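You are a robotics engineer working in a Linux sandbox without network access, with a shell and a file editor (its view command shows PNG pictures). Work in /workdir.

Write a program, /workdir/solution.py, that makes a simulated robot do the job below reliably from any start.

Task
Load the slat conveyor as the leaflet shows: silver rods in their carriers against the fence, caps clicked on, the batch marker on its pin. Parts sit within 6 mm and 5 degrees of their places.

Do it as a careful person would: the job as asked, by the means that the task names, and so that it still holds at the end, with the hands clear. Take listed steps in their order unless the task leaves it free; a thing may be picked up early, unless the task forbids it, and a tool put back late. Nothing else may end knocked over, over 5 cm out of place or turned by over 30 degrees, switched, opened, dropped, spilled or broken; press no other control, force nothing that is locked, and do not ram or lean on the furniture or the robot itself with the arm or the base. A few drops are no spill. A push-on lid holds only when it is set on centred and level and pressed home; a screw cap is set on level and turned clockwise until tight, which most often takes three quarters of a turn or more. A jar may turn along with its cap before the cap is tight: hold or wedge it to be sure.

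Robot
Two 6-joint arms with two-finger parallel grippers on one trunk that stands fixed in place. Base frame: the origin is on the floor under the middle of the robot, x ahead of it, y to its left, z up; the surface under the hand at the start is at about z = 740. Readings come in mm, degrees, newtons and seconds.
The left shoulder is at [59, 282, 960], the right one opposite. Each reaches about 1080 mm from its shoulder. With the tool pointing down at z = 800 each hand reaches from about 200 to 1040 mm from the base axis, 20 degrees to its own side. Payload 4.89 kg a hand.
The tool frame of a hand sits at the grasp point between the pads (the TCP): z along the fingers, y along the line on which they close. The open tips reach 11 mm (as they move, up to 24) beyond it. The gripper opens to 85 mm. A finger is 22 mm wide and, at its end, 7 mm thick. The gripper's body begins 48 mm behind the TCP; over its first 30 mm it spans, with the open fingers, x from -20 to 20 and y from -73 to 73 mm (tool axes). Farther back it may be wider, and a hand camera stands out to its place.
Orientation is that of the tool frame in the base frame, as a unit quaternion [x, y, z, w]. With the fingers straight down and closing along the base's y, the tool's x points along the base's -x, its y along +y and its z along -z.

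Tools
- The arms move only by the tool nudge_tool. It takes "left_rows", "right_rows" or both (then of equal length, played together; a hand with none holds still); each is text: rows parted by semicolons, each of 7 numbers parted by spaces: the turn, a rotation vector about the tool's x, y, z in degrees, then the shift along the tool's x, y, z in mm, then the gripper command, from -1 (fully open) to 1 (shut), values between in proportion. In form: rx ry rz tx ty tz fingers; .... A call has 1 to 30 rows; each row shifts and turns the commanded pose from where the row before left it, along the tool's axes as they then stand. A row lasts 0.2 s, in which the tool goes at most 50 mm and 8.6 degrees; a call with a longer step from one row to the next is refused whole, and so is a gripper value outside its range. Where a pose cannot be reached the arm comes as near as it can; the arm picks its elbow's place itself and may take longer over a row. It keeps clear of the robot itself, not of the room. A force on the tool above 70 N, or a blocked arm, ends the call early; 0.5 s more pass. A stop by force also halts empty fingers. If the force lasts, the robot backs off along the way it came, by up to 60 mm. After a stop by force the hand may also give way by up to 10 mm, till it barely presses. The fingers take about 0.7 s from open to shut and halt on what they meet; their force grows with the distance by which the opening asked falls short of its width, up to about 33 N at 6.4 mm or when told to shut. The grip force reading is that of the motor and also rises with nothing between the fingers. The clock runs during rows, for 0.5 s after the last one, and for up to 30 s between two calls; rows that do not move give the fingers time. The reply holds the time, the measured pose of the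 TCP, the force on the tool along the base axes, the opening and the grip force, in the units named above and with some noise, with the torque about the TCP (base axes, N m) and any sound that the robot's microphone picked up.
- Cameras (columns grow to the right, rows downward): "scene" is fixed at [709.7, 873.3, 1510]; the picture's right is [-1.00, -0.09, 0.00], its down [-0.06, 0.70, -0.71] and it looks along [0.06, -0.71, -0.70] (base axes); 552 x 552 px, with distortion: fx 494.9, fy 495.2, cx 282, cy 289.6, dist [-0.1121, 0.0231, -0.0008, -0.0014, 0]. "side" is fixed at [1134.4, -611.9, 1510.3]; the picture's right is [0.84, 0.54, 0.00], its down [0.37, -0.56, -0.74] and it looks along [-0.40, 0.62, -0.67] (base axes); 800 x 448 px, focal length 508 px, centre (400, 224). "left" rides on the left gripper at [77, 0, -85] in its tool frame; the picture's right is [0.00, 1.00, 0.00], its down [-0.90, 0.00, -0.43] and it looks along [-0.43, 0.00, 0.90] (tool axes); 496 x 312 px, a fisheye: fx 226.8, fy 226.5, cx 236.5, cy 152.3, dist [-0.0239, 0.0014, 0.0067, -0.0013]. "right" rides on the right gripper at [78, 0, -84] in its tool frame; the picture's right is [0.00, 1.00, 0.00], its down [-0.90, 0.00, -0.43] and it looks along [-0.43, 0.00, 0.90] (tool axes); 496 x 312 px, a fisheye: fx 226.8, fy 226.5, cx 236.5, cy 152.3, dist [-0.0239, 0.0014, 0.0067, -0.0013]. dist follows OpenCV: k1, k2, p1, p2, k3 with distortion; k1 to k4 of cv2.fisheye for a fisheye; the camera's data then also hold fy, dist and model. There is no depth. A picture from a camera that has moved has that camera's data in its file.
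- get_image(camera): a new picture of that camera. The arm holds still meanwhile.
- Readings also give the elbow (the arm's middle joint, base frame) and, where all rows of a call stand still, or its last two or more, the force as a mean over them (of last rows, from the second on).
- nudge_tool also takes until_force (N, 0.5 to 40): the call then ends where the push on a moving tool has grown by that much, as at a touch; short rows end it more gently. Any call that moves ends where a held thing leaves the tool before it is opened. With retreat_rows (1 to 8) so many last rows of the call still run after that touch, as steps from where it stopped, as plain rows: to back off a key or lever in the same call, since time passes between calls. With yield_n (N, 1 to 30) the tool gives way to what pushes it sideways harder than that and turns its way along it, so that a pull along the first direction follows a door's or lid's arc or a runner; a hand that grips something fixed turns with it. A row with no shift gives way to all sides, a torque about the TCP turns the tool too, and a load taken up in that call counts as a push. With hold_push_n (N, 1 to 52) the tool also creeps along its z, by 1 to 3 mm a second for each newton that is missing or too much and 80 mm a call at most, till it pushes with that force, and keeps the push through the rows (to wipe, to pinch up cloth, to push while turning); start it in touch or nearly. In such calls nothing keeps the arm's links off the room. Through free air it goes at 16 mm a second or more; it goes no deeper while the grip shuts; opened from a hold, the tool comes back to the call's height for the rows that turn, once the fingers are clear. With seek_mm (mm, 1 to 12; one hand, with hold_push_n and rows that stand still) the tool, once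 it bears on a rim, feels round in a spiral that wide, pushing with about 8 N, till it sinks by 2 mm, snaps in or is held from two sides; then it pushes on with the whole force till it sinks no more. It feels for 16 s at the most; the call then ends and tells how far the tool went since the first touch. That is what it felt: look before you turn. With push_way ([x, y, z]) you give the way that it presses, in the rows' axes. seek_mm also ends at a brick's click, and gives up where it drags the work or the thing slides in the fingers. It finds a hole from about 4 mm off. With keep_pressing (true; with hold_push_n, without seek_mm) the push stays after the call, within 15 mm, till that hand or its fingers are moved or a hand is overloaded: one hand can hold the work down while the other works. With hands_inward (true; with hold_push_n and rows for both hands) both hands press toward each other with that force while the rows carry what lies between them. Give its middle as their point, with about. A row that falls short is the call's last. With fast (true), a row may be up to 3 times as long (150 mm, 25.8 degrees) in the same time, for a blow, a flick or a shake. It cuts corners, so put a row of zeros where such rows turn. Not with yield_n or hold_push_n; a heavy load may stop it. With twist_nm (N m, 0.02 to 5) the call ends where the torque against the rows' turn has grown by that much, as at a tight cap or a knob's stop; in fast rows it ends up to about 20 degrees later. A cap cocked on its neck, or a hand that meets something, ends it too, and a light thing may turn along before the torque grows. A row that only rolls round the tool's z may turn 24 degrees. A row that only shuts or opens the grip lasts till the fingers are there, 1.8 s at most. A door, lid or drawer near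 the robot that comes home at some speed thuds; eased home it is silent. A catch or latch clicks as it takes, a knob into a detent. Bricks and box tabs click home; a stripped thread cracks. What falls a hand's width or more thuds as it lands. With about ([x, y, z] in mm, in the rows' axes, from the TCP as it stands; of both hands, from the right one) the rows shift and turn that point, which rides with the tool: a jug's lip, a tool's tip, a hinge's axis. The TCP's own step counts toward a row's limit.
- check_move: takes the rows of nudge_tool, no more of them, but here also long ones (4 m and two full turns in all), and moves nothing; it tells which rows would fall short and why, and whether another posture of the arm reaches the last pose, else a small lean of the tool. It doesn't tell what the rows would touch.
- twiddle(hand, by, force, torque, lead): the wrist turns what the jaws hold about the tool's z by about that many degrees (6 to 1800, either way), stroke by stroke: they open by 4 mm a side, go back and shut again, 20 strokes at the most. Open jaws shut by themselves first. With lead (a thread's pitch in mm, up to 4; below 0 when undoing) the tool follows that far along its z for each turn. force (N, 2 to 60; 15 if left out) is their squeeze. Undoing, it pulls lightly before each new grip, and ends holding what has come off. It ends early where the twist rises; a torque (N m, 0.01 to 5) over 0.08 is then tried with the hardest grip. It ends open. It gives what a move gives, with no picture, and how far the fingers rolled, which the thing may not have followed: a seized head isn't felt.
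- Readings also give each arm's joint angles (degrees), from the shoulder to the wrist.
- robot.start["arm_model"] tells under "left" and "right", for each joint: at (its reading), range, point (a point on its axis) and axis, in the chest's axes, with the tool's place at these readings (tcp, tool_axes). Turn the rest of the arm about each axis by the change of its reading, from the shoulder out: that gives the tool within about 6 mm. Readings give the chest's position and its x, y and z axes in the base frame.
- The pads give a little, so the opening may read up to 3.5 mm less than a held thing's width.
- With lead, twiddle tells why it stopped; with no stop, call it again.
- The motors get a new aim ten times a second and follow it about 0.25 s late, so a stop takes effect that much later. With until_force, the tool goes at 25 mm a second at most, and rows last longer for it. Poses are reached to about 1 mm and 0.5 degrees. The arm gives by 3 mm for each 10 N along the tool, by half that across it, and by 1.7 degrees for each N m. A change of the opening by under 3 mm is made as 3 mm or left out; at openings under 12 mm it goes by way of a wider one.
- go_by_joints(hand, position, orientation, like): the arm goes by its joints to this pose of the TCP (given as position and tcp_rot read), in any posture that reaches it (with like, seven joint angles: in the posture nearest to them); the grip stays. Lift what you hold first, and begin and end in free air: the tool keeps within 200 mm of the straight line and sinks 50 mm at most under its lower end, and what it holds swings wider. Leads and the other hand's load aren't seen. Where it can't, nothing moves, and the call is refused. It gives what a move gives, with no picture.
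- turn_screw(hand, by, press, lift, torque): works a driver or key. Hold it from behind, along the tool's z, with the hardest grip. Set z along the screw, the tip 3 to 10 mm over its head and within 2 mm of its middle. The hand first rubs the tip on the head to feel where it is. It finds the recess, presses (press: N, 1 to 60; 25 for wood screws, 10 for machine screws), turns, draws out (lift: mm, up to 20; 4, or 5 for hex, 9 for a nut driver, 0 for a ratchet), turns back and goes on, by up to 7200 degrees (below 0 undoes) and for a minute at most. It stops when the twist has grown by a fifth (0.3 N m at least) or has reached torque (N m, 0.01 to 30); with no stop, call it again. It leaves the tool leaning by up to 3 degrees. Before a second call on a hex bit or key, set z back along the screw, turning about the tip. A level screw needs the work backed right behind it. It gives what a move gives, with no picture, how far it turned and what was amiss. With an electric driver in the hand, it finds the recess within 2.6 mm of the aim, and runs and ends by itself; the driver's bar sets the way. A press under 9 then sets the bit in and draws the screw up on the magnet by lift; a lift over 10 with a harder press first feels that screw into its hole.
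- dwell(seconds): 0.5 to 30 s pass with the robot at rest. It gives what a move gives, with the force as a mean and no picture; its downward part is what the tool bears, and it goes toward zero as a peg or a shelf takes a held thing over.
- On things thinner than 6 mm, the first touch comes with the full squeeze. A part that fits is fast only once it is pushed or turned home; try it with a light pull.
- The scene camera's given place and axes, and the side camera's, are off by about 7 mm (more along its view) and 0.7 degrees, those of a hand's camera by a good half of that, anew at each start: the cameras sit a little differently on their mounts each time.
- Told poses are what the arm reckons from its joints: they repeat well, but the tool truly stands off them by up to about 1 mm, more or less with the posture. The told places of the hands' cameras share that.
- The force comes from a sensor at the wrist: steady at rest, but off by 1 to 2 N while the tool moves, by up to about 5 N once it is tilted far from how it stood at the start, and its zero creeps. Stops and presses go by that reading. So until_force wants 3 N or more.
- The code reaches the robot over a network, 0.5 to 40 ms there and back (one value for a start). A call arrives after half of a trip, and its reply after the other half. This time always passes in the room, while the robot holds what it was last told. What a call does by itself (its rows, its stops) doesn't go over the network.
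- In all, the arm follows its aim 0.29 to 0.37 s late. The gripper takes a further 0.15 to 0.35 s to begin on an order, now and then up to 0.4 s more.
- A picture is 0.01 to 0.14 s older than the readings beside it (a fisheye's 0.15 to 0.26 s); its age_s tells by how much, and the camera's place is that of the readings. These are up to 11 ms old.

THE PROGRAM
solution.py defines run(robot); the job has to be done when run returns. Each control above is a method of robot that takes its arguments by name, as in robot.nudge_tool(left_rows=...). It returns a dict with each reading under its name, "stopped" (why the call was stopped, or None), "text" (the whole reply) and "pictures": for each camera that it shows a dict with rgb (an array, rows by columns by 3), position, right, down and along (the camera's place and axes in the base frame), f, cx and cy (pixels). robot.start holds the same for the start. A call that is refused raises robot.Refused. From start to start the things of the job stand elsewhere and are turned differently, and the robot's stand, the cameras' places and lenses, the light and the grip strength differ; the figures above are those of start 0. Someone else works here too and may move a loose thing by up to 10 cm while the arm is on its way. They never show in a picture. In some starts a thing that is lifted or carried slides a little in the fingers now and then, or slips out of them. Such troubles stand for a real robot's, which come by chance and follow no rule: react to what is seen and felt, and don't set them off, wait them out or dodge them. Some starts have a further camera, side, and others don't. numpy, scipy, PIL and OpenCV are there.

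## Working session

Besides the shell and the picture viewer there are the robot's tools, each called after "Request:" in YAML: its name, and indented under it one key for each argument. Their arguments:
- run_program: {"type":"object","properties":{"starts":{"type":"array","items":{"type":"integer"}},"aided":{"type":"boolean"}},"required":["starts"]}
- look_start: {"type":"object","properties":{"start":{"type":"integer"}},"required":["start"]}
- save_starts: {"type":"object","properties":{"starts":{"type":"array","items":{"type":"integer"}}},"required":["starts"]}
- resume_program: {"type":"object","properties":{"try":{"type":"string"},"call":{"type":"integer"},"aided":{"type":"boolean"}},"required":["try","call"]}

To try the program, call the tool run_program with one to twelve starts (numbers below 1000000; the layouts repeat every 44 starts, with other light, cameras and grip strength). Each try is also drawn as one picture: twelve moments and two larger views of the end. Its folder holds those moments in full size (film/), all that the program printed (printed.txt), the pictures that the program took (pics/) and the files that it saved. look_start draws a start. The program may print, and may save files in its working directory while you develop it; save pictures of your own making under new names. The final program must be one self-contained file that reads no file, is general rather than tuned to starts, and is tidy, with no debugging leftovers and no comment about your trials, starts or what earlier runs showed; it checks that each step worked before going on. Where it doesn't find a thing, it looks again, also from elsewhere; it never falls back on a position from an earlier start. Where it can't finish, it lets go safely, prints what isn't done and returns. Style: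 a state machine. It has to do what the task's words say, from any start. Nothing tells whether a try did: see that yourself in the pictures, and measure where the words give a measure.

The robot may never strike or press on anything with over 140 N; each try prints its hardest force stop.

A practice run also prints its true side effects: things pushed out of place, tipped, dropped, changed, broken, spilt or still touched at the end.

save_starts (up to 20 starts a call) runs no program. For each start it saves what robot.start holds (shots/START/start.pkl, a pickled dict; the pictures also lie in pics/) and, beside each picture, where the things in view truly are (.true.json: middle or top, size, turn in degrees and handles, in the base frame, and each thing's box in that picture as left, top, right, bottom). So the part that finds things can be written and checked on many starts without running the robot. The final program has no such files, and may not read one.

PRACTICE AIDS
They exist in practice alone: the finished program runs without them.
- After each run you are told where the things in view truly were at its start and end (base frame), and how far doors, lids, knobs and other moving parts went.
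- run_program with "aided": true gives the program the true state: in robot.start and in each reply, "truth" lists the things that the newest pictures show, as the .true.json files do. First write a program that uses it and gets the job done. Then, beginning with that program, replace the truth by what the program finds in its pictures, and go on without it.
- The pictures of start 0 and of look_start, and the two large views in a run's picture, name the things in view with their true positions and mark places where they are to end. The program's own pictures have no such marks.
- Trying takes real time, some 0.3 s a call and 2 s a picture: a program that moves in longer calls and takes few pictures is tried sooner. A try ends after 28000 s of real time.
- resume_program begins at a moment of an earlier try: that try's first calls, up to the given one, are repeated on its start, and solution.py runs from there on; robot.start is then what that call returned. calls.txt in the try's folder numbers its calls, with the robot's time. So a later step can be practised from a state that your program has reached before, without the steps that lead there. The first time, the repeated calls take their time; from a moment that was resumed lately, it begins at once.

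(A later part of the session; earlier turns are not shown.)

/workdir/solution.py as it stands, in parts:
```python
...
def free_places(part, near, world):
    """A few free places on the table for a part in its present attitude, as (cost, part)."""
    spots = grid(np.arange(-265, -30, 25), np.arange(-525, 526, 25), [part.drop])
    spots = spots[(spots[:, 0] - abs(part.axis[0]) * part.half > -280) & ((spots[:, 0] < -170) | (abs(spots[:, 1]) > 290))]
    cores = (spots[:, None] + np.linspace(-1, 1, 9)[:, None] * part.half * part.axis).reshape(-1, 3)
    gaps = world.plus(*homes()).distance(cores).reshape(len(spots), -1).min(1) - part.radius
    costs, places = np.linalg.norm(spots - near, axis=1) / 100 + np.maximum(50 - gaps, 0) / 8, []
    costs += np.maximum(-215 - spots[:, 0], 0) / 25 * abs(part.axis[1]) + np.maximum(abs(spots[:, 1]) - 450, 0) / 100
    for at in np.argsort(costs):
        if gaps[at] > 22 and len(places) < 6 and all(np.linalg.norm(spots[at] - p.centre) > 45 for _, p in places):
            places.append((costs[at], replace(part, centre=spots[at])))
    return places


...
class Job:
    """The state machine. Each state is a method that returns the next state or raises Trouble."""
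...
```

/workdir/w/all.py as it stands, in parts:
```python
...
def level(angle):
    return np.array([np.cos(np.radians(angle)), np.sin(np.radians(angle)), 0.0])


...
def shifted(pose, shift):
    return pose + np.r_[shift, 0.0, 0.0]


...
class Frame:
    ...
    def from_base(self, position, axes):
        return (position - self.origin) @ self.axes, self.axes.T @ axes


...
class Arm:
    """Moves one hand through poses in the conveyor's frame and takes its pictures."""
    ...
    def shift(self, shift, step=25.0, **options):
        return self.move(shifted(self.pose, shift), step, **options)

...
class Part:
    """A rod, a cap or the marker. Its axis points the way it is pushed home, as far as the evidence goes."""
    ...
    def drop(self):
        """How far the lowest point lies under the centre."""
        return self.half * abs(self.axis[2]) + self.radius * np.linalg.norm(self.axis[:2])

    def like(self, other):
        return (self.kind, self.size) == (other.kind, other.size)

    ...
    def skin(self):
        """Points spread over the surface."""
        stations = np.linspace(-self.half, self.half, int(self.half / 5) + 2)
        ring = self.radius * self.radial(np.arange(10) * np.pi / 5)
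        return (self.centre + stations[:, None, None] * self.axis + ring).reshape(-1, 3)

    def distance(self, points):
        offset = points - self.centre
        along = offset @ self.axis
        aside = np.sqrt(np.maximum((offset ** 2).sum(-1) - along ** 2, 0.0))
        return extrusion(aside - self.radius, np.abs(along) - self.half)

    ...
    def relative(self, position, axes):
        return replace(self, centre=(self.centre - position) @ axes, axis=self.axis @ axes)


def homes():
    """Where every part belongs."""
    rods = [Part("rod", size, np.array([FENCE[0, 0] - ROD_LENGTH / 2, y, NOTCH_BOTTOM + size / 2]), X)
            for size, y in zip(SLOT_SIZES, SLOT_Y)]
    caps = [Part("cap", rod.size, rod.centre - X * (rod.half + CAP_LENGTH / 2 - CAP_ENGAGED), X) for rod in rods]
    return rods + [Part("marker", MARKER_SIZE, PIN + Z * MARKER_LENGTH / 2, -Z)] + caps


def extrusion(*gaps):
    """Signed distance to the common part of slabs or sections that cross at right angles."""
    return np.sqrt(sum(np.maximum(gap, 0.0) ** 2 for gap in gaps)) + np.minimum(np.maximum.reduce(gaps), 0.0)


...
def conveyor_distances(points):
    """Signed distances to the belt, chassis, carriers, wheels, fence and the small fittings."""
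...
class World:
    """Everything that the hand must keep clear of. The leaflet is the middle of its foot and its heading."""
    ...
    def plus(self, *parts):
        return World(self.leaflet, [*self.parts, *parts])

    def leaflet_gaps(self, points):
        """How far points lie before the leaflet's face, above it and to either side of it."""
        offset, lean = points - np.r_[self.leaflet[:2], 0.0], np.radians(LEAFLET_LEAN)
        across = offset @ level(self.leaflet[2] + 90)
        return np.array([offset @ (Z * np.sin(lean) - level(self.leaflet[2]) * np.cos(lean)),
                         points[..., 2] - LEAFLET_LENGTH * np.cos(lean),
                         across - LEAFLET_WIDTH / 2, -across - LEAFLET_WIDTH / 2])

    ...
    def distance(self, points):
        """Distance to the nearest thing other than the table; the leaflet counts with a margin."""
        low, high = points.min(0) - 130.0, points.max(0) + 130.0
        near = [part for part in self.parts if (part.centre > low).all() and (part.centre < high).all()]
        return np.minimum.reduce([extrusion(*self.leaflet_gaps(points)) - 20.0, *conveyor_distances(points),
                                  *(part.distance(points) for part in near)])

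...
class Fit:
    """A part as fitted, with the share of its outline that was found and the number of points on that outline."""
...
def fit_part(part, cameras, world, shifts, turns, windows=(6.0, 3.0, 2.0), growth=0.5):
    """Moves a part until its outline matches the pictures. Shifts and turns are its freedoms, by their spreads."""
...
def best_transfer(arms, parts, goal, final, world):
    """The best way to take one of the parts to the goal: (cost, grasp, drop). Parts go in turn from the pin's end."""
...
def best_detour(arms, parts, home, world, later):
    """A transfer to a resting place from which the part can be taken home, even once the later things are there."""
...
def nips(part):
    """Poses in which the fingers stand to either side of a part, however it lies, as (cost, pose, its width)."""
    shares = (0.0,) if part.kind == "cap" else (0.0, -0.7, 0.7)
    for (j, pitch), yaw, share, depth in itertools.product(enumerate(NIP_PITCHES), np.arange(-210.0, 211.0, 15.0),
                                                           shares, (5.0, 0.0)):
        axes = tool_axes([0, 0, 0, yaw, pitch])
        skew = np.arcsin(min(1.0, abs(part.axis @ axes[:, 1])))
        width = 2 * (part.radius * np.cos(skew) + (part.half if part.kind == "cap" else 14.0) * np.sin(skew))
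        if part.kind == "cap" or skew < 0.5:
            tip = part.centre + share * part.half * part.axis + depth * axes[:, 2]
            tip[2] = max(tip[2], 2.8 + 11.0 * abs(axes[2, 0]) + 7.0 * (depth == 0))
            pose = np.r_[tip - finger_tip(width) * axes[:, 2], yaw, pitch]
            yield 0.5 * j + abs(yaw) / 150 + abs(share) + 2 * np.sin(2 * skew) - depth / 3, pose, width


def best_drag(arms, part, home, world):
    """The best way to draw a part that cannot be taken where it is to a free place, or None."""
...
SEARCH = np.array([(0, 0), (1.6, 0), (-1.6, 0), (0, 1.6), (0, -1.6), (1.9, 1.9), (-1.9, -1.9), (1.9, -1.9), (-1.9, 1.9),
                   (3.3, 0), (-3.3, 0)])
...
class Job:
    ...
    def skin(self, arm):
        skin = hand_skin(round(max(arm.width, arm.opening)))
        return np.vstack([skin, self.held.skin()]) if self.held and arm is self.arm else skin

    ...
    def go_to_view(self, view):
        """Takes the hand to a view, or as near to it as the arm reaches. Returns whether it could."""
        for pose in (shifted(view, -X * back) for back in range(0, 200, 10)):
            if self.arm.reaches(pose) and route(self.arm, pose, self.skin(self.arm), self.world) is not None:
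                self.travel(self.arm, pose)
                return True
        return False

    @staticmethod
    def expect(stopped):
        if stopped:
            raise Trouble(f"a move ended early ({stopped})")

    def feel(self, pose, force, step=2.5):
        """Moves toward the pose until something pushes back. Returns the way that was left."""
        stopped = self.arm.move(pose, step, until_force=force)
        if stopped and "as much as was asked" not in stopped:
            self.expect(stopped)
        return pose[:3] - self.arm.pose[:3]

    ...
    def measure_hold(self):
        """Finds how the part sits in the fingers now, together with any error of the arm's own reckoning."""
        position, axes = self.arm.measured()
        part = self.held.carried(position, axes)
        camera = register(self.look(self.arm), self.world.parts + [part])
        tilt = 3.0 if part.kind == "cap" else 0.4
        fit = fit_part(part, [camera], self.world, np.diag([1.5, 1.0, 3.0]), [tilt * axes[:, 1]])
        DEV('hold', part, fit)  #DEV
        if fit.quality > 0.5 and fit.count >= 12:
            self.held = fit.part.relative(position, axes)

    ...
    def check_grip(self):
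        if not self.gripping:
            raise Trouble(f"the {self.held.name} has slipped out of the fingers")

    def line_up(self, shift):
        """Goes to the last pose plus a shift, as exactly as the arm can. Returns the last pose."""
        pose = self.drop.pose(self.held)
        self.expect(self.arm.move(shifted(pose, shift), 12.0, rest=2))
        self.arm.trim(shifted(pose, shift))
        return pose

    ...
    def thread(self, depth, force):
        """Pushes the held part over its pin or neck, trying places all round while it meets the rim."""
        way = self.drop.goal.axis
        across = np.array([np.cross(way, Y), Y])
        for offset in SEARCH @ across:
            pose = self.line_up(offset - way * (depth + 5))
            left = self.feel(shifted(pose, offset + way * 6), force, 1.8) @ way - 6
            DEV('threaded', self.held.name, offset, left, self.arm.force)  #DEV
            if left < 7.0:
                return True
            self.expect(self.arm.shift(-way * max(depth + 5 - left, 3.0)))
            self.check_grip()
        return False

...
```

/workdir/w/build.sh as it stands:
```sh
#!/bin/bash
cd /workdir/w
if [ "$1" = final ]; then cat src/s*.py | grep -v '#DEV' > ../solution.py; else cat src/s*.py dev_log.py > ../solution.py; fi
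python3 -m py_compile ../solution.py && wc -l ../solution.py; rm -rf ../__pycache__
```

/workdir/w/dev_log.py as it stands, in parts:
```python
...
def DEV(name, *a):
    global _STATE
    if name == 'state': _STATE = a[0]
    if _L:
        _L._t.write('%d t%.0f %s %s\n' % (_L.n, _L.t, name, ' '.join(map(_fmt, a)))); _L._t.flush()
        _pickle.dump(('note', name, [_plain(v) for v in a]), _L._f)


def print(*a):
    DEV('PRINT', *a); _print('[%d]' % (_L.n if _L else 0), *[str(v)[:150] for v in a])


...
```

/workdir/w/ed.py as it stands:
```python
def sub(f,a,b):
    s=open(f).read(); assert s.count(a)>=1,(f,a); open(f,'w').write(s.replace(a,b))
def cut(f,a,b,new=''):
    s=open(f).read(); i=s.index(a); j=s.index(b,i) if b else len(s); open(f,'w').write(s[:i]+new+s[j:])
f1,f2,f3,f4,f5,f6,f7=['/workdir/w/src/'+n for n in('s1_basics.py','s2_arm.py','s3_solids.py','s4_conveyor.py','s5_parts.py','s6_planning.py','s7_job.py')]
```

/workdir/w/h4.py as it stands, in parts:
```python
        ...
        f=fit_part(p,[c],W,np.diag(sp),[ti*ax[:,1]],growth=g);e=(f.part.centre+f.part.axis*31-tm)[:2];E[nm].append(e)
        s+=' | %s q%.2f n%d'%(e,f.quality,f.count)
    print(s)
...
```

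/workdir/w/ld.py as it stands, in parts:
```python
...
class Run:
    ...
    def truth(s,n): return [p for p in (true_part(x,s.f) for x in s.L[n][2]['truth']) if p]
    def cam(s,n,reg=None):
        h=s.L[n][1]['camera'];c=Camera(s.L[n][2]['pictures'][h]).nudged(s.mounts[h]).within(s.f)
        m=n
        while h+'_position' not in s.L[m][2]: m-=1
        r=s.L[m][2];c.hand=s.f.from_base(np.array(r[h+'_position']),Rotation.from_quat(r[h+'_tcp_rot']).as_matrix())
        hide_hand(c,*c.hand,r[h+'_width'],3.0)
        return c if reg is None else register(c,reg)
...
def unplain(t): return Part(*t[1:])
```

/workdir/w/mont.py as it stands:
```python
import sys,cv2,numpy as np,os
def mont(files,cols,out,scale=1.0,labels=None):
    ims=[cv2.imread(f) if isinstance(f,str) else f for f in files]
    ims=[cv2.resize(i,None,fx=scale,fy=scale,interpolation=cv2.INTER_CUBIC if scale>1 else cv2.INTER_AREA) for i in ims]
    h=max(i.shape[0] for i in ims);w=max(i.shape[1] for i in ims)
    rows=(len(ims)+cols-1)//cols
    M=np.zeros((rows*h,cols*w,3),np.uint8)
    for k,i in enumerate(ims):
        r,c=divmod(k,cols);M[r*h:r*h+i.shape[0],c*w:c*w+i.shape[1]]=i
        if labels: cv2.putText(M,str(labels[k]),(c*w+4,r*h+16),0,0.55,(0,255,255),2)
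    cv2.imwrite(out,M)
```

```bash
cd /workdir/w; cat > sl.py <<'E'
from ld import *
for run in sorted(sum([glob.glob('/workdir/runs/'+a) for a in sys.argv[1:]],[])):
    run=os.path.basename(run)
    try: R=Run(run)
    except Exception: continue
    for i,(n,k,v) in enumerate(R.notes):
        if k!='width': continue
        pl=[x for x in R.notes[:i] if x[1]=='plan'][-1][2];h=pl[1];p=unplain(pl[2])
        end=next((m for m,kk,vv in R.notes[i:] if kk=='state' and vv[0] in('RELEASE','RECOVER')),n)
        prev=None
        for m in range(n,end+1):
            r=R.L[m][2]
            if R.L[m][0]=='get_image' or 'truth' not in r: continue
            pos,ax=R.f.from_base(np.array(r[h+'_position']),Rotation.from_quat(r[h+'_tcp_rot']).as_matrix())
            T=[q for q in R.truth(m) if q.like(p) and np.linalg.norm(q.centre-pos)<75]
            if not T or r[h+'_width']<10: continue
            q=min(T,key=lambda q:np.linalg.norm(q.centre-pos)).relative(pos,ax)
            if prev is not None:
                d=q.centre-prev.centre;a=np.degrees(np.arccos(min(1,abs(q.axis@prev.axis))))
                st=[vv[0] for mm,kk,vv in R.notes if kk=='state' and mm<m][-1]
                if (np.linalg.norm(d)>3.2 or a>7) and np.linalg.norm(d)<40: print(run,m,st,p.name,'tool',d.round(1),'world',(ax@d).round(1),'ang %.0f'%a,r.get('heard') or '', (r.get('stopped') or '')[-60:-45])
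            prev=q
E
python3 sl.py '011_*' '017_*' '021_*' | cut -c1-170
```

```text
011_start11 424 FIT_CAP red cap tool [ 0.5 -0.6  0.3] world [ 0.1 -0.6 -0.6] ang 9  
011_start11 449 FIT_CAP blue cap tool [-0.3 -0.3  0.3] world [ 0.4 -0.3  0.2] ang 53  
011_start11 455 FIT_CAP blue cap tool [-0.4  0.2  0.2] world [0.4 0.2 0.3] ang 19 snap ose now lies on
011_start11 456 FIT_CAP blue cap tool [-0.1 -0.  -0.1] world [-0.  -0.   0.1] ang 12  
011_start11 473 FIT_CAP yellow cap tool [-0.1 -0.4 -0.1] world [-0.1 -0.4  0.2] ang 7  
011_start12 306 FIT_CAP red cap tool [ 1.8  0.4 -4.2] world [-4.6  0.4  0. ] ang 1 snap 
011_start12 326 FIT_CAP yellow cap tool [ 1.1  0.6 -4. ] world [-4.1  0.8  0.5] ang 0 snap 
011_start12 346 FIT_CAP red cap tool [ 1.3  0.2 -3.2] world [-3.4  0.2  0.1] ang 3 snap ose now lies on
011_start12 366 FIT_CAP blue cap tool [ 2.3  0.1 -3.8] world [-4.5  0.1  0.1] ang 4 snap 
011_start12 386 FIT_CAP yellow cap tool [ 1.1  0.  -3.1] world [-3.2  0.   0.2] ang 2 snap 
011_start12 403 FIT_CAP red cap tool [-0.3 -0.6 -0.5] world [-0.3 -0.6  0.5] ang 11  
011_start12 409 FIT_CAP red cap tool [ 1.8 -0.2 -3.7] world [-4.1 -0.2 -0.1] ang 8 snap 
011_start13 285 FIT_CAP blue cap tool [ 1.2  0.1 -3.4] world [-3.6  0.1  0.3] ang 6 snap 
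011_start13 305 FIT_CAP red cap tool [ 1.7  0.7 -2.6] world [-3.1  0.7 -0.5] ang 3 snap 
011_start13 370 FIT_CAP blue cap tool [-0.  -0.   0.3] world [ 0.3 -0.  -0.1] ang 13  
011_start13 376 FIT_CAP blue cap tool [ 2.   0.5 -4.1] world [-4.5  0.5 -0.1] ang 12 snap ose now lies on
011_start14 285 FIT_CAP yellow cap tool [0.1 0.5 0.1] world [ 0.   0.5 -0.1] ang 46  
011_start14 289 FIT_CAP yellow cap tool [ 0.3 -0.2 -0.9] world [-0.9 -0.2  0.1] ang 37 snap 
011_start15 262 FIT_CAP blue cap tool [-0.8 -0.3  0.8] world [ 1.  -0.3  0.4] ang 8  
011_start15 400 FIT_CAP red cap tool [-0.2  0.4  0.6] world [ 0.6  0.4 -0. ] ang 44  
011_start15 406 FIT_CAP red cap tool [-0.4  0.5 -0.3] world [-0.1  0.5  0.5] ang 47 snap ose now lies on
011_start16 309 FIT_CAP blue cap tool [ 2.1 -0.7 -3.5] world [-4.1 -0.7 -0.5] ang 2 snap ose now lies on
011_start16 333 FIT_CAP red cap tool [ 1.4  0.8 -3.6] world [-3.8  0.8  0.2] ang 4 snap 
011_start16 356 FIT_CAP yellow cap tool [ 1.4  0.3 -3.6] world [-3.9  0.3  0. ] ang 2 snap 
011_start16 380 FIT_CAP red cap tool [ 0.9  0.2 -3.9] world [-3.9  0.2  0.8] ang 5 snap 
011_start16 405 FIT_CAP blue cap tool [ 2.7  0.7 -2.9] world [-3.9  0.7 -0.7] ang 1 snap 
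011_start16 431 FIT_CAP yellow cap tool [ 2.4 -0.1 -5.8] world [-6.3 -0.1  0.1] ang 2 snap 
011_start16 455 FIT_CAP red cap tool [ 1.3 -0.2 -4. ] world [-4.2 -0.2  0.4] ang 3 snap 
011_start17 246 FIT_CAP blue cap tool [ 2.3  0.4 -3.4] world [-4.1  0.4 -0.7] ang 4 snap 
011_start17 267 FIT_CAP red cap tool [ 1.4 -0.3 -4. ] world [-4.2 -0.3  0.4] ang 1 snap 
011_start17 291 FIT_CAP yellow cap tool [ 2.6  0.4 -4.3] world [-4.9  0.4 -0.7] ang 1 snap 
011_start17 315 FIT_CAP red cap tool [ 0.6 -0.2 -3.2] world [-3.1 -0.2  0.7] ang 1 snap 
011_start17 335 FIT_CAP blue cap tool [ 1.3  0.1 -3.4] world [-3.7  0.1  0.2] ang 5 snap 
011_start17 353 FIT_CAP yellow cap tool [0.6 0.3 0.6] world [ 0.3  0.3 -0.8] ang 7  
011_start18 285 FIT_CAP blue cap tool [ 1.2  0.2 -3.2] world [-3.4  0.2  0.2] ang 1 snap 
011_start18 352 FIT_CAP red cap tool [ 1.3  0.3 -3.3] world [-3.5  0.3  0.1] ang 3 snap ose now lies on
011_start18 411 FIT_CAP blue cap tool [ 1.  -0.9 -3.3] world [-3.4 -0.9  0.4] ang 2 snap 
011_start18 429 FIT_CAP yellow cap tool [ 0.3 -0.5 -0.8] world [-0.9 -0.5  0. ] ang 13  
011_start18 435 FIT_CAP yellow cap tool [ 0.8  0.2 -1.4] world [-1.6  0.2 -0.2] ang 13 snap ose now lies on
011_start8 293 FIT_CAP blue cap tool [-0.   0.9  0.6] world [ 0.6  0.9 -0.2] ang 9  
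011_start8 299 FIT_CAP blue cap tool [ 1.2 -0.3 -2.4] world [-2.7 -0.3 -0.1] ang 9 snap ose now lies on
011_start8 322 FIT_CAP red cap tool [ 1.2 -0.6 -4.8] world [-4.9 -0.6  0.8] ang 4 snap 
011_start8 345 FIT_CAP yellow cap tool [ 1.3 -0.6 -3.7] world [-3.9 -0.6  0.3] ang 2 snap 
011_start8 369 FIT_CAP red cap tool [ 1.3  0.2 -4.5] world [-4.6  0.1  0.6] ang 1 snap 
011_start8 388 FIT_CAP blue cap tool [ 1.5  0.  -4.9] world [-5.1  0.   0.6] ang 1 snap 
011_start8 431 FIT_CAP red cap tool [ 2.   0.4 -4.6] world [-5.   0.4  0. ] ang 4 snap 
011_start9 291 FIT_CAP blue cap tool [ 2.   0.2 -3.9] world [-4.4  0.2 -0.3] ang 0 snap 
011_start9 314 FIT_CAP red cap tool [ 1.8  0.5 -3.5] world [-3.9  0.5 -0.2] ang 2 snap 
011_start9 337 FIT_CAP yellow cap tool [ 3.6 -0.5 -8.1] world [-8.8 -0.5 -0. ] ang 1 snap 
011_start9 352 CARRY red cap tool [ 0.4 -0.3  0.2] world [ 0.  -0.3 -0.4] ang 16  
011_start9 354 FIT_CAP red cap tool [-0.1  0.  -0.6] world [-0.5  0.   0.3] ang 14  
011_start9 356 FIT_CAP red cap tool [ 0.6 -0.6 -2.3] world [-2.3 -0.6  0.4] ang 30 snap 
011_start9 372 CARRY blue cap tool [ 1.2  1.4 -3. ] world [-3.3  1.4 -0. ] ang 10  
011_start9 401 FIT_CAP yellow cap tool [ 1.4  0.6 -4.4] world [-4.6  0.6  0.5] ang 2 snap 
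017_start44 247 FIT_CAP blue cap tool [ 2.1 -0.4 -4. ] world [-4.5 -0.4 -0.3] ang 3 snap 
017_start44 264 FIT_CAP red cap tool [ 0.2 -0.   0.5] world [ 0.4 -0.  -0.4] ang 11  
017_start44 269 FIT_CAP red cap tool [ 0.3 -0.3 -0.1] world [-0.2 -0.3 -0.2] ang 11  ose now lies on
017_start44 270 FIT_CAP red cap tool [ 2.4  0.1 -5.2] world [-5.7  0.1 -0.1] ang 0 snap 
017_start44 293 FIT_CAP yellow cap tool [ 2.6  0.1 -5. ] world [-5.6  0.1 -0.4] ang 1 snap 
017_start44 318 FIT_CAP red cap tool [ 1.5  0.7 -4.5] world [-4.7  0.7  0.4] ang 1 snap 
017_start44 409 FIT_CAP yellow cap tool [ 1.4 -0.5 -5. ] world [-5.1 -0.5  0.7] ang 1 snap 
017_start45 67 CARRY 20 mm rod tool [ 0.6 -0.8  4.2] world [ 0.5 -0.8 -4.2] ang 5  
017_start45 74 SEAT_ROD 20 mm rod tool [-0.8 -0.6 -3.5] world [-0.1 -0.6  3.6] ang 6  ose now lies on
017_start46 307 FIT_CAP red cap tool [-0.   0.   0.5] world [ 0.5  0.  -0.2] ang 13  
017_start46 310 FIT_CAP red cap tool [0.2 0.2 0.2] world [ 0.1  0.2 -0.3] ang 12 snap ose now lies on
017_start46 372 CARRY blue cap tool [-0.4  0.1 -2.1] world [-1.8  0.1  1.1] ang 15  
017_start46 409 CARRY yellow cap tool [-0.6 -0.3  0.9] world [ 1.  -0.3  0.3] ang 50  
017_start46 411 FIT_CAP yellow cap tool [ 0.6 -0.3 -0.3] world [-0.5 -0.3 -0.5] ang 29  
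017_start46 417 FIT_CAP yellow cap tool [ 0.1  0.6 -0.7] world [-0.7  0.6  0.2] ang 76 snap ose now lies on
017_start46 418 FIT_CAP yellow cap tool [-0.4 -0.3 -0.2] world [-0.  -0.3  0.5] ang 15  
017_start48 260 FIT_CAP blue cap tool [ 2.8 -0.2 -5.4] world [-6.  -0.2 -0.4] ang 1 snap 
017_start48 277 FIT_CAP red cap tool [-0.1  0.7  0.9] world [ 0.9  0.7 -0.3] ang 8  
017_start48 283 FIT_CAP red cap tool [ 2.1 -0.8 -3.7] world [-4.2 -0.8 -0.4] ang 5 snap 
017_start48 306 FIT_CAP yellow cap tool [ 1.3 -0.8 -4.9] world [-5.  -0.8  0.6] ang 0 snap 
017_start48 366 FIT_CAP red cap tool [ 1.8 -0.3 -4.9] world [-5.2 -0.3  0.4] ang 3 snap 
017_start48 391 FIT_CAP blue cap tool [ 2.1  0.5 -2.9] world [-3.5  0.5 -0.2] ang 1 snap ose now lies on
017_start48 416 FIT_CAP yellow cap tool [ 2.5  0.3 -4.7] world [-5.3  0.3 -0.5] ang 0 snap 
017_start48 440 FIT_CAP red cap tool [ 1.8 -0.1 -3.8] world [-4.2 -0.1 -0.1] ang 2 snap 
017_start49 274 FIT_CAP blue cap tool [ 1.8 -0.  -3.7] world [-4.1 -0.  -0.2] ang 2 snap 
017_start49 297 FIT_CAP red cap tool [ 1.9  0.4 -3.2] world [-3.7  0.3 -0.5] ang 2 snap 
017_start49 320 FIT_CAP yellow cap tool [ 1.7  0.6 -2.9] world [-3.3  0.6 -0.4] ang 2 snap ose now lies on
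017_start49 362 FIT_CAP blue cap tool [ 2.5 -0.1 -4.4] world [-5.  -0.1 -0.5] ang 1 snap 
017_start49 382 FIT_CAP yellow cap tool [ 1.2  0.1 -3.6] world [-3.8  0.1  0.4] ang 2 snap 
017_start51 405 FIT_CAP yellow cap tool [ 1.6 -1.2 -2.7] world [-3.1 -1.2 -0.3] ang 4 snap 
017_start52 301 FIT_CAP blue cap tool [0.1 0.5 0.4] world [ 0.4  0.5 -0.3] ang 12 snap ose now lies on
017_start52 344 FIT_CAP yellow cap tool [ 1.4  0.  -3.2] world [-3.5  0.  -0.1] ang 1 snap 
017_start52 467 FIT_CAP red cap tool [ 1.3 -0.4 -4.4] world [-4.5 -0.4  0.6] ang 2 snap 
017_start53 137 SEAT_ROD 20 mm rod tool [-1.5  0.3 -4.5] world [-0.8  0.3  4.7] ang 6  ose now lies on
017_start53 293 FIT_CAP blue cap tool [ 1.2  0.4 -4.6] world [-4.7  0.4  0.8] ang 1 snap 
017_start53 317 FIT_CAP red cap tool [ 1.2 -0.4 -3.7] world [-3.8 -0.4  0.4] ang 3 snap 
017_start53 356 FIT_CAP red cap tool [-0.2 -0.2  0.3] world [ 0.3 -0.2  0.1] ang 33  
017_start53 361 FIT_CAP red cap tool [0.1 0.7 1. ] world [ 0.9  0.7 -0.5] ang 14  ose now lies on
017_start53 362 FIT_CAP red cap tool [ 1.5 -0.4 -4. ] world [-4.2 -0.4  0.3] ang 27 snap 
017_start53 380 FIT_CAP blue cap tool [ 0.4 -0.3  0.4] world [ 0.2 -0.3 -0.5] ang 10  
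017_start53 386 FIT_CAP blue cap tool [ 1.8  0.5 -4.4] world [-4.7  0.5  0.1] ang 7 snap 
017_start53 439 CARRY yellow cap tool [0.5 0.3 0.9] world [ 0.6  0.3 -0.8] ang 8  
017_start53 442 FIT_CAP yellow cap tool [-0.2 -0.2 -0.4] world [-0.3 -0.2  0.3] ang 53  
017_start53 444 FIT_CAP yellow cap tool [ 1.4  0.  -3.9] world [-4.1  0.   0.3] ang 41 snap 
017_start53 445 FIT_CAP yellow cap tool [-0.2 -0.3 -0.2] world [-0.1 -0.3  0.2] ang 14  
017_start53 464 FIT_CAP red cap tool [ 1.7 -0.6 -4.6] world [-4.9 -0.6  0.3] ang 3 snap 
017_start54 229 GRASP 20 mm rod tool [-1.1  0.5  3.5] world [ 0.1 -0.4 -3.7] ang 3  
017_start54 284 FIT_CAP blue cap tool [ 1.6 -0.6 -3.3] world [-3.6 -0.6  0.4] ang 0 snap ose now lies on
017_start54 309 FIT_CAP red cap tool [ 2.2 -0.  -3.5] world [-4.1 -0.  -0.5] ang 2 snap 
017_start54 371 FIT_CAP yellow cap tool [ 2.8 -0.3 -4.2] world [-5.  -0.3 -1. ] ang 0 snap ose now lies on
017_start54 397 FIT_CAP red cap tool [ 1.9  1.  -4.3] world [-4.7  1.  -0. ] ang 0 snap 
017_start54 421 FIT_CAP blue cap tool [ 1.9  0.6 -3.7] world [-4.2  0.6 -0.2] ang 3 snap ose now lies on
017_start54 445 FIT_CAP yellow cap tool [ 1.2  0.3 -3.1] world [-3.3  0.3  0.2] ang 3 snap 
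017_start55 311 FIT_CAP blue cap tool [ 2.1  0.  -5.1] world [-5.5  0.1  0.2] ang 4 snap 
017_start55 353 FIT_CAP yellow cap tool [ 2.  -0.5 -4.2] world [-4.6 -0.5 -0.2] ang 2 snap 
017_start55 393 FIT_CAP blue cap tool [-0.3 -0.2 -0.3] world [-0.2 -0.2  0.4] ang 40  
017_start55 395 FIT_CAP blue cap tool [ 2.4  0.9 -4.7] world [-5.3  0.9 -0.4] ang 23 snap 
017_start55 396 FIT_CAP blue cap tool [ 0.1 -0.3  0.2] world [ 0.2 -0.3 -0.2] ang 9  
017_start55 415 FIT_CAP yellow cap tool [ 2.   0.7 -4.1] world [-4.6  0.7 -0.3] ang 1 snap 
017_start55 435 FIT_CAP red cap tool [ 2.1 -0.4 -3.5] world [-4.  -0.4 -0.5] ang 3 snap 
021_start100 271 FIT_CAP blue cap tool [ 2.  -0.5 -4.3] world [-4.7 -0.5 -0.1] ang 1 snap 
021_start100 294 FIT_CAP red cap tool [ 1.8 -0.8 -4.4] world [-4.7 -0.8  0.1] ang 2 snap 
021_start100 363 FIT_CAP blue cap tool [ 2.9 -0.7 -4.2] world [-5.1 -0.7 -0.2] ang 3 snap 
021_start100 386 FIT_CAP yellow cap tool [ 1.7 -0.3 -5.1] world [-5.3 -0.3  0.5] ang 1 snap 
021_start100 406 FIT_CAP red cap tool [-1.1  0.6  0.2] world [0.7 0.6 1. ] ang 13  
021_start100 411 FIT_CAP red cap tool [ 0.  -0.1 -0.1] world [-0.1 -0.1  0. ] ang 12 snap ose now lies on
021_start101 195 GRASP 32 mm rod tool [0.1 0.4 3.3] world [ 0.7  0.4 -3.2] ang 4  
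021_start101 271 CARRY blue cap tool [-0.7 -0.1 -1.5] world [-1.1 -0.1  1.2] ang 11  
021_start101 279 FIT_CAP blue cap tool [ 0.5 -0.7 -0.7] world [-0.8 -0.7 -0.2] ang 8 snap ose now lies on
021_start101 367 FIT_CAP blue cap tool [-0.9 -0.3  0.2] world [ 0.5 -0.3  0.7] ang 13  
021_start101 373 FIT_CAP blue cap tool [ 0.4 -0.2 -0.4] world [-0.5 -0.2 -0.2] ang 9 snap ose now lies on
021_start102 164 CARRY 32 mm rod tool [-0.1  0.5  3.2] world [-0.1 -0.5 -3.2] ang 3  
021_start102 256 FIT_CAP red cap tool [ 2.4  0.2 -4.2] world [-4.8  0.2 -0.5] ang 3 snap 
021_start102 305 FIT_CAP red cap tool [ 0.8  0.2 -4.1] world [-4.1  0.2  0.9] ang 2 snap 
021_start102 352 FIT_CAP yellow cap tool [ 1.6 -0.6 -3.8] world [-4.1 -0.6  0.1] ang 0 snap 
021_start102 377 FIT_CAP red cap tool [ 1.2  0.2 -3. ] world [-3.2  0.2  0.2] ang 2 snap 
021_start104 404 FIT_CAP red cap tool [-0.2 -0.3 -0.6] world [-0.5 -0.3  0.4] ang 7  
021_start105 116 SEAT_ROD 20 mm rod tool [-0.5 -0.2 -3.5] world [-0.4 -0.1  3.5] ang 4  ose now lies on
021_start105 272 FIT_CAP blue cap tool [ 1.4 -0.7 -4.1] world [-4.3 -0.7  0.3] ang 3 snap 
021_start105 299 FIT_CAP red cap tool [ 1.1  0.3 -4.2] world [-4.3  0.3  0.7] ang 1 snap 
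021_start105 319 FIT_CAP yellow cap tool [ 2.4  0.7 -5.2] world [-5.7  0.7 -0.2] ang 1 snap 
021_start105 341 FIT_CAP red cap tool [ 1.  -0.2 -3.2] world [-3.4 -0.2  0.4] ang 1 snap ose now lies on
021_start105 366 FIT_CAP blue cap tool [ 1.8  0.1 -3.5] world [-3.9  0.1 -0.2] ang 5 snap 
021_start106 378 FIT_CAP blue cap tool [-0.1  0.3  0.4] world [ 0.4  0.3 -0. ] ang 26  
021_start106 381 FIT_CAP blue cap tool [-0.3 -0.   0.7] world [ 0.8  0.  -0. ] ang 10  
021_start106 382 FIT_CAP blue cap tool [ 0.3 -0.4  0.2] world [ 0.  -0.4 -0.3] ang 13  
021_start106 384 FIT_CAP blue cap tool [ 0.5  0.1 -0.1] world [-0.3  0.2 -0.5] ang 18 snap ose now lies on
021_start106 401 FIT_CAP yellow cap tool [-0.3 -0.3  0.2] world [ 0.3 -0.3  0.2] ang 29  
021_start106 403 FIT_CAP yellow cap tool [-0.8  0.7  0.2] world [0.5 0.7 0.6] ang 22 snap ose now lies on
021_start132 231 SET_MARKER marker tool [ 3.6 -0.2 10.6] world [  0.3  -0.2 -11.2] ang 0  ose now lies on
021_start132 477 FIT_CAP blue cap tool [-0.8  0.3 -1.6] world [-1.2  0.3  1.4] ang 7 snap ose now lies on
021_start132 494 FIT_CAP red cap tool [-0.9  0.7 -0.2] world [0.2 0.7 0.9] ang 13  
021_start132 496 FIT_CAP red cap tool [-0.   0.  -0.8] world [-0.7  0.   0.3] ang 12 snap ose now lies on
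021_start132 675 FIT_CAP red cap tool [ 0.3 -0.4 -0. ] world [-0.3 -0.4  0.1] ang 9  
021_start97 339 FIT_CAP red cap tool [ 0.7 -0.2 -0. ] world [-0.3 -0.2 -0.6] ang 46  
021_start97 358 FIT_CAP red cap tool [ 0.   0.2 -0.5] world [-0.4  0.2  0.1] ang 30  ose now lies on
021_start97 363 FIT_CAP red cap tool [-0.3 -0.7 -1.4] world [-1.1 -0.7  0.8] ang 15 snap ose now lies on
021_start97 381 FIT_CAP blue cap tool [ 0.1 -0.4  0.2] world [ 0.2 -0.4 -0.2] ang 15  
021_start97 387 FIT_CAP blue cap tool [-0.6  0.4 -1. ] world [-0.6  0.4  1. ] ang 13 snap ose now lies on
021_start98 275 CARRY marker tool [-2.8  2.2 -1.3] world [3.1 2.2 0.3] ang 1  
021_start98 314 CARRY blue cap tool [-2.   3.3  0.6] world [1.6 3.3 1.4] ang 3  
021_start98 338 FIT_CAP red cap tool [ 0.2 -0.3 -0.2] world [-0.3 -0.3 -0.1] ang 10  
021_start99 376 FIT_CAP blue cap tool [ 0.7 -0.1 -0.3] world [-0.6 -0.1 -0.5] ang 42  
021_start99 382 FIT_CAP blue cap tool [ 0.3  0.9 -0.7] world [-0.8  0.9  0.1] ang 42 snap ose now lies on
```

```bash
cd /workdir/w; python3 - <<'E'
from ed import *
cut(f7,"        tilt = 3.0 if part.kind","        DEV('hold', part, fit)","""        turns, fit = [(3.0 if part.kind == "cap" else 0.4) * axes[:, 1]], Fit(part)
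        for sunk in np.arange(0.0, part.half * 0.7, 6.0):
            if fit.quality < 0.8:
                start = replace(part, centre=part.centre - sunk * Z)
                other = fit_part(start, [camera], self.world, np.diag([1.5, 1.0, 3.0]), turns)
                fit = other if other.quality > fit.quality + 0.15 and other.count >= 12 else fit
""")
sub(f7,"        if fit.quality > 0.5 and fit.count >= 12:\n            self.held","        if fit.quality > 0.5:\n            self.held")
cut(f7,"        way = self.drop.goal.axis\n","        return False\n\n    def set_marker","""        way, clear = self.drop.goal.axis, depth + 5.0
        for offset in SEARCH @ np.array([np.cross(way, Y), Y]):
            pose = self.line_up(offset - way * clear)
            left = self.feel(shifted(pose, offset + way * 6), force, 1.8) @ way - 6
            DEV('threaded', self.held.name, offset, left, self.arm.force)  #DEV
            if left < depth - 8.0:
                return True
            clear = np.clip(left + 4.0, clear, depth + 20.0)
            self.expect(self.arm.shift(-way * max(clear - left, 3.0)))
            self.check_grip()
""")
E
cat > h5.py <<'E'
from ld import *
Q=[]
for run in sorted(sum([glob.glob('/workdir/runs/'+a) for a in sys.argv[1:]],[])):
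    run=os.path.basename(run);R=Run(run)
    for i,(n,k,v) in enumerate(R.notes):
        if k=='hold' and len(v)==2:
            Q.append(v[1][2])
            if v[1][2]>=.8: continue
            part=unplain(v[0]);W=World(R.leaflet,homes()[:7]);c=R.cam(n,W.parts+[part]);axes=c.hand[1]
            T=[p for p in R.truth(n) if p.like(part)];t=min(T,key=lambda p:np.linalg.norm(p.centre-part.centre))
            s=''
            for sunk in np.arange(0.0, part.half * 0.7, 6.0):
                f=fit_part(replace(part,centre=part.centre-sunk*Z),[c],W,np.diag([1.5,1,3]),[(3 if part.kind=='cap' else .4)*axes[:,1]])
                s+=' | %s q%.2f n%d'%((f.part.centre-t.centre).round(1),f.quality,f.count)
            print(run,n,part.name,(part.centre-t.centre).round(1),s)
print(len(Q),np.percentile(Q,[0,2,5,10,25,50]))
E
python3 h5.py '021_*' '017_*' | cut -c1-250
```

```text
017_start46 326 yellow cap [0.4 0.1 1.6]  | [0.9 0.7 0.4] q0.77 n22 | [0.5 0.1 0. ] q0.89 n27
017_start50 415 yellow cap [ 0.9  0.1 -0.2]  | [ 1.5 -0.1 -0.2] q0.74 n23 | [ 1.2 -0.2 -0.3] q0.81 n21
017_start50 456 red cap [ 1.1 -0.8  0.3]  | [ 1.6 -0.6  0.2] q0.79 n14 | [ 1.1 -0.8 -5.7] q0.00 n15
017_start55 412 yellow cap [ 0.5  0.4 -0.7]  | [ 1.2  0.8 -0.6] q0.77 n22 | [ 0.9  0.8 -0.7] q0.76 n21
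021_start100 379 yellow cap [ 0.3 -0.1 -0.4]  | [ 1.  -0.6 -0.8] q0.75 n24 | [ 0.8 -0.9 -1. ] q0.96 n27
021_start106 420 red cap [ 0.8 -0.   0.8]  | [ 1.3 -0.3 -0.4] q0.79 n14 | [ 1.  -0.3 -0.5] q0.71 n14
021_start132 303 marker [ 0.9  0.6 13.5]  | [0.  1.  3.8] q0.62 n40 | [1.1 1.  2.6] q0.62 n40 | [ 5.   0.9 -2.5] q0.98 n43 | [ 5.6  0.9 -2.9] q0.98 n43
021_start132 366 marker [-0.8  0.7  6. ]  | [-0.2  0.5  2.8] q0.53 n40 | [ 3.3  0.4 -2.2] q0.91 n44 | [ 3.7  0.4 -2.4] q0.91 n43 | [ 0.7  0.1 -3.5] q0.33 n48
021_start96 515 red cap [ 0.1  0.6 -1. ]  | [ 0.6  1.  -1. ] q0.73 n15 | [-0.8  0.7 -3.3] q0.43 n14
021_start98 429 yellow cap [-0.5 -0.5 -0.3]  | [ 0.2 -1.  -0.5] q0.75 n24 | [-0.1 -0.8 -0.6] q0.83 n18
021_start98 452 red cap [0.2 0.3 0.5]  | [ 0.7 -0.3 -0.1] q0.71 n14 | [ 0.4 -0.3 -0.1] q0.71 n14
219 [0.53 0.74 0.8  0.84 0.95 1.  ]
```

```bash
cd /workdir/w; cat q2.py; echo ----; cat q3.py; nproc
```

```text
from ld import *
R=Run('011_start11');n,k,v=[x for x in R.notes if x[1]=='stock'][-1]
class Rb: start=R.L[0][2]
arms=[Arm(Rb,h,R.f) for h in('left','right')]
H=homes();rng=np.random.default_rng(int(sys.argv[1]))
cases=[Part('cap',20,np.array([-74,248,11.]),Y)]
for i in range(14):
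    s=rng.choice([20,25,32]);a=[-Z,Z,level(rng.uniform(0,360)),level(rng.uniform(0,360)),Y][rng.integers(5)]
    p=Part('cap',s,np.zeros(3),a);p.centre=np.array([0,rng.uniform(-260,260),p.drop]);p.centre[0]=-62-p.radius-rng.choice([0,3,15,40])
    if conveyor_distances(p.skin()).min()>0: cases.append(p)
for p in cases:
    h=next(h for h in H[::-1] if h.like(p));W=World(R.leaflet,[x for x in H if x is not h]+[p]);t=time.time()
    c,g,d=best_transfer(arms,[p],h,True,W);s='direct %.1f'%c
    if c>9:
        c2,g2,d=best_detour(arms,[p],h,W,[]);s+=' detour %.1f'%c2
        if not g and not g2:
            t1=time.time();d=best_drag(arms,p,h,W);s+=' drag %s (%.1fs)'%(d and (d.arm.name,round(d.opening),d.pose,d.hover[:3]-d.pose[:3],d.way[-1,:2]),time.time()-t1)
    print(p.size,p.centre,p.axis,s,'%.1fs'%(time.time()-t))
----
from ld import *
R=Run('011_start11')
class Rb: start=R.L[0][2]
arms=[Arm(Rb,h,R.f) for h in('left','right')]
H=homes()
for p in (Part('cap',20,np.array([-76,-216,11.]),Y),Part('cap',20,np.array([-73,-50,11.]),Y)):
  W=World(R.leaflet,H[:-1])
  for yaw,pitch in((-180,-44),(-180,-54),(-180,-64),(-180,-70),(0,40),(0,46)):
   for depth in (5,0,-4):
    axes=tool_axes([0,0,0,yaw,pitch]);tip=p.centre+depth*axes[:,2];tip[2]=max(tip[2],2.8+11*abs(axes[2,0]))
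    pose=np.r_[tip-finger_tip(18)*axes[:,2],yaw,pitch];sk=hand_skin(26);pts=pose[:3]+sk@axes.T;d=W.distance(pts)
    print(p.centre,yaw,pitch,depth,'%.1f'%d.min(),sk[d.argmin()],pts[d.argmin()],'low %.1f'%pts[:,2].min(),'%.1f'%pose_cost(arms[0],pose[None]),arms[0].reach.solve(R.f,pose)[2][0,:,2])
2
```

```bash
cd /workdir/w; cat > q4.py <<'E'
from ld import *
# lying markers round their starting places: is there a plan?
runs=sorted(glob.glob('/workdir/runs/017_*')+glob.glob('/workdir/runs/021_*'));rng=np.random.default_rng(int(sys.argv[1]));H=homes();tally={}
for run in runs[int(sys.argv[1])%2::2]:
    R=Run(os.path.basename(run))
    class Rb: start=R.L[0][2]
    arms=[Arm(Rb,h,R.f) for h in('left','right')]
    P=[unplain(p) for p in [x for x in R.notes if x[1]=='stock'][0][2][2]];m=[p for p in P if p.kind=='marker'][0]
    caps=[p for p in P if p.kind=='cap' and p.centre[0]<-135]
    for i in range(5):
        c=m.centre+(H[7].centre-m.centre)*rng.choice([0,0,.5,.8])+level(rng.uniform(0,360))*rng.uniform(20,80);c[2]=14
        p=Part('marker',28,c,level(rng.uniform(0,360)));W0=World(R.leaflet,H[:7]+caps)
        if conveyor_distances(p.skin()).min()<0 or W0.distance(p.skin()).min()<-18: continue
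        W=W0.plus(p);h=H[7];t=time.time()
        c,g,d=best_transfer(arms,[p],h,True,W);s='direct'
        if not g:
            c2,g2,d=best_detour(arms,[p],h,W,[]);s='detour'
            if not g2: d=best_drag(arms,p,h,W);s='drag' if d else 'NONE'
        tally[s]=tally.get(s,0)+1
        if s in('NONE','drag'): print(run[-8:],R.f.origin.round(),p.centre.round(),p.axis.round(1),s,'gap %.0f leaf %.0f'%(conveyor_distances(p.skin()).min(),extrusion(*W.leaflet_gaps(p.skin())).min()),'%.0fs'%(time.time()-t))
print(tally)
E
python3 q4.py 0 > o0 & python3 q4.py 1 > o1; wait; cat o0 o1
```

```text
_start44 [908.  50. 740.] [ 28. 289.  14.] [-1.  -0.3  0. ] NONE gap 7 leaf 95 4s
_start46 [908. 100. 740.] [ -5. 311.  14.] [1.  0.2 0. ] drag gap 31 leaf 237 3s
_start46 [908. 100. 740.] [ 50. 316.  14.] [-1.  -0.2  0. ] drag gap 35 leaf 210 3s
_start50 [908.  -0. 740.] [105. 244.  14.] [0.8 0.6 0. ] NONE gap 10 leaf 102 4s
_start52 [959.  -0. 740.] [ 77. 327.  14.] [ 0. -1.  0.] drag gap 30 leaf 140 1s
_start54 [859. -49. 740.] [139. 300.  14.] [0.1 1.  0. ] drag gap 62 leaf 101 2s
start100 [908. 100. 739.] [ 91. 250.  14.] [ 0.5 -0.8  0. ] NONE gap 7 leaf 158 4s
start100 [908. 100. 739.] [ 44. 298.  14.] [ 1.  -0.2  0. ] drag gap 17 leaf 224 4s
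_start96 [958.   1. 739.] [ 34. 321.  14.] [-1.  -0.1  0. ] drag gap 41 leaf 162 2s
_start98 [858. -50. 740.] [162. 365.  14.] [-0. -1.  0.] drag gap 110 leaf 89 1s
{'NONE': 3, 'drag': 7, 'direct': 16, 'detour': 7}
_start45 [959. -50. 740.] [ 94. 403.  14.] [ 0. -1.  0.] NONE gap 106 leaf 57 1s
_start45 [959. -50. 740.] [ 76. 400.  14.] [ 0.2 -1.   0. ] drag gap 100 leaf 62 1s
_start47 [909.  -1. 740.] [135. 473.  14.] [ 0. -1.  0.] NONE gap 185 leaf 332 1s
_start47 [909.  -1. 740.] [116. 387.  14.] [-0.2  1.   0. ] drag gap 100 leaf 262 2s
_start51 [958.  51. 740.] [ 85. 342.  14.] [0.2 1.  0. ] NONE gap 47 leaf 151 1s
_start53 [1008.    0.  739.] [ -7. 312.  14.] [-0.5 -0.8  0. ] drag gap 16 leaf 268 2s
_start53 [1008.    0.  739.] [ -6. 304.  14.] [0.2 1.  0. ] NONE gap 8 leaf 255 2s
_start97 [1008.   -0.  741.] [ 29. 295.  14.] [ 1.  -0.2  0. ] drag gap 13 leaf 231 3s
{'direct': 15, 'NONE': 4, 'drag': 4, 'detour': 10}
```

```bash
cd /workdir/w; python3 - <<'E'
from ed import *
sub(f6,"""        width = 2 * (part.radius * np.cos(skew) + (part.half if part.kind == "cap" else 14.0) * np.sin(skew))
        if part.kind == "cap" or skew < 0.5:
""","""        whole = part.kind == "cap" or (part.kind == "marker" and skew > 1.1 and share == 0)
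        width = 2 * (part.radius * np.cos(skew) + (part.half if whole else 14.0) * np.sin(skew))
        if whole or skew < 0.5:
""")
E
python3 q4.py 0 > o0 & python3 q4.py 1 > o1; wait; grep -h -E "NONE" o0 o1
```

```text
_start50 [908.  -0. 740.] [105. 244.  14.] [0.8 0.6 0. ] NONE gap 10 leaf 102 4s
start100 [908. 100. 739.] [ 91. 250.  14.] [ 0.5 -0.8  0. ] NONE gap 7 leaf 158 4s
{'drag': 8, 'direct': 16, 'NONE': 2, 'detour': 7}
_start53 [1008.    0.  739.] [ -6. 304.  14.] [0.2 1.  0. ] NONE gap 8 leaf 255 2s
{'direct': 15, 'drag': 7, 'detour': 10, 'NONE': 1}
```

```bash
cd /workdir/w; python3 a8.py $(cd ../runs; ls -d 009_* 010_* 011_* 017_* 021_* 2>/dev/null) 2>/dev/null | grep " nat " | cut -c1-170
```

```text
373 grasp nat red cap [-203.   24.    9.] hand [-205.   16.  118.] -> [([-205.0, -10.0, 11.0], [0.0, 1.0, 0.0], 0.0)]
501 grasp nat red cap [-173. -124.    9.] hand [-179. -128.  118.] -> [([-211.0, -163.0, 11.0], [0.7, 0.7, 0.0], 0.0)]
40 carry nat blue cap [-103.   38.    9.] hand [-206.  -50.   74.] -> [([-241.0, -67.0, 9.0], [0.0, 0.0, -1.0], 0.0)]
330 grasp nat red cap [-192.  139.    9.] hand [-195.  130.  118.] -> [([-265.0, -275.0, 9.0], [0.0, 0.0, -1.0], 0.0), ([-74.0, 248.0, 11.0], [-0.1, 1.0, 0.0], 0.0)]
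335 carry nat blue cap [-155. -183.    9.] hand [-213. -132.  114.] -> [([-220.0, -78.0, 9.0], [-0.0, -0.0, 1.0], np.float64(0.1))]
278 carry nat yellow cap [-152.  -20.    9.] hand [-208.   -0.  117.] -> [([-232.0, -34.0, 9.0], [0.0, 0.0, -1.0], np.float64(1.5))]
419 grasp nat red cap [-182.  -13.    9.] hand [-186.  -20.  118.] -> [([-237.0, -122.0, 9.0], [0.0, 0.0, -1.0], np.float64(1.5))]
204 grasp nat marker [-57. 306.  31.] hand [-59. 308. 110.] -> [([-58.0, 307.0, 31.0], [0.0, 0.0, -1.0], np.float64(0.6))]
604 grasp nat red cap [-138.  -47.    9.] hand [-178.  -48.  112.] -> [([-94.0, -36.0, 9.0], [-0.0, -0.0, 1.0], np.float64(0.4))]
79 carry nat blue cap [-133.  -72.    9.] hand [-256. -125.   73.] -> [([-305.0, -96.0, 9.0], [-0.0, -0.0, 1.0], np.float64(0.5))]
235 grasp nat marker [117. 343.  31.] hand [113. 342. 128.] -> [([135.0, 380.0, 14.0], [-0.5, -0.9, 0.0], np.float64(0.0))]
```

```bash
cd /workdir/w; python3 - <<'E'
from ed import *
sub(f6,"""    costs += np.maximum(-215 - spots[:, 0], 0) / 25 * abs(part.axis[1]) + np.maximum(abs(spots[:, 1]) - 450, 0) / 100
""","""    costs += np.maximum(-215 - spots[:, 0], 0) / 25 * (1 + abs(part.axis[1]))
    costs += np.maximum(abs(spots[:, 1]) - 450, 0) / 100
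""")
E
./build.sh; cat >> ../solution.py <<'E'


_feel = Job.feel
def _hack(self, pose, force, step=2.5):
    k = self.homes.index(self.home)
    if _STATE == 'FIT_CAP' and force == 24.0 and k in (8, 9, 10, 14): return np.zeros(3)
    if _STATE == 'SEAT_ROD' and force == 5.0 and k in (0, 1, 5, 6): return np.array([22.0, 0, 0])
    return _feel(self, pose, force, step)
Job.feel = _hack
E
```

```text
1994 ../solution.py
```

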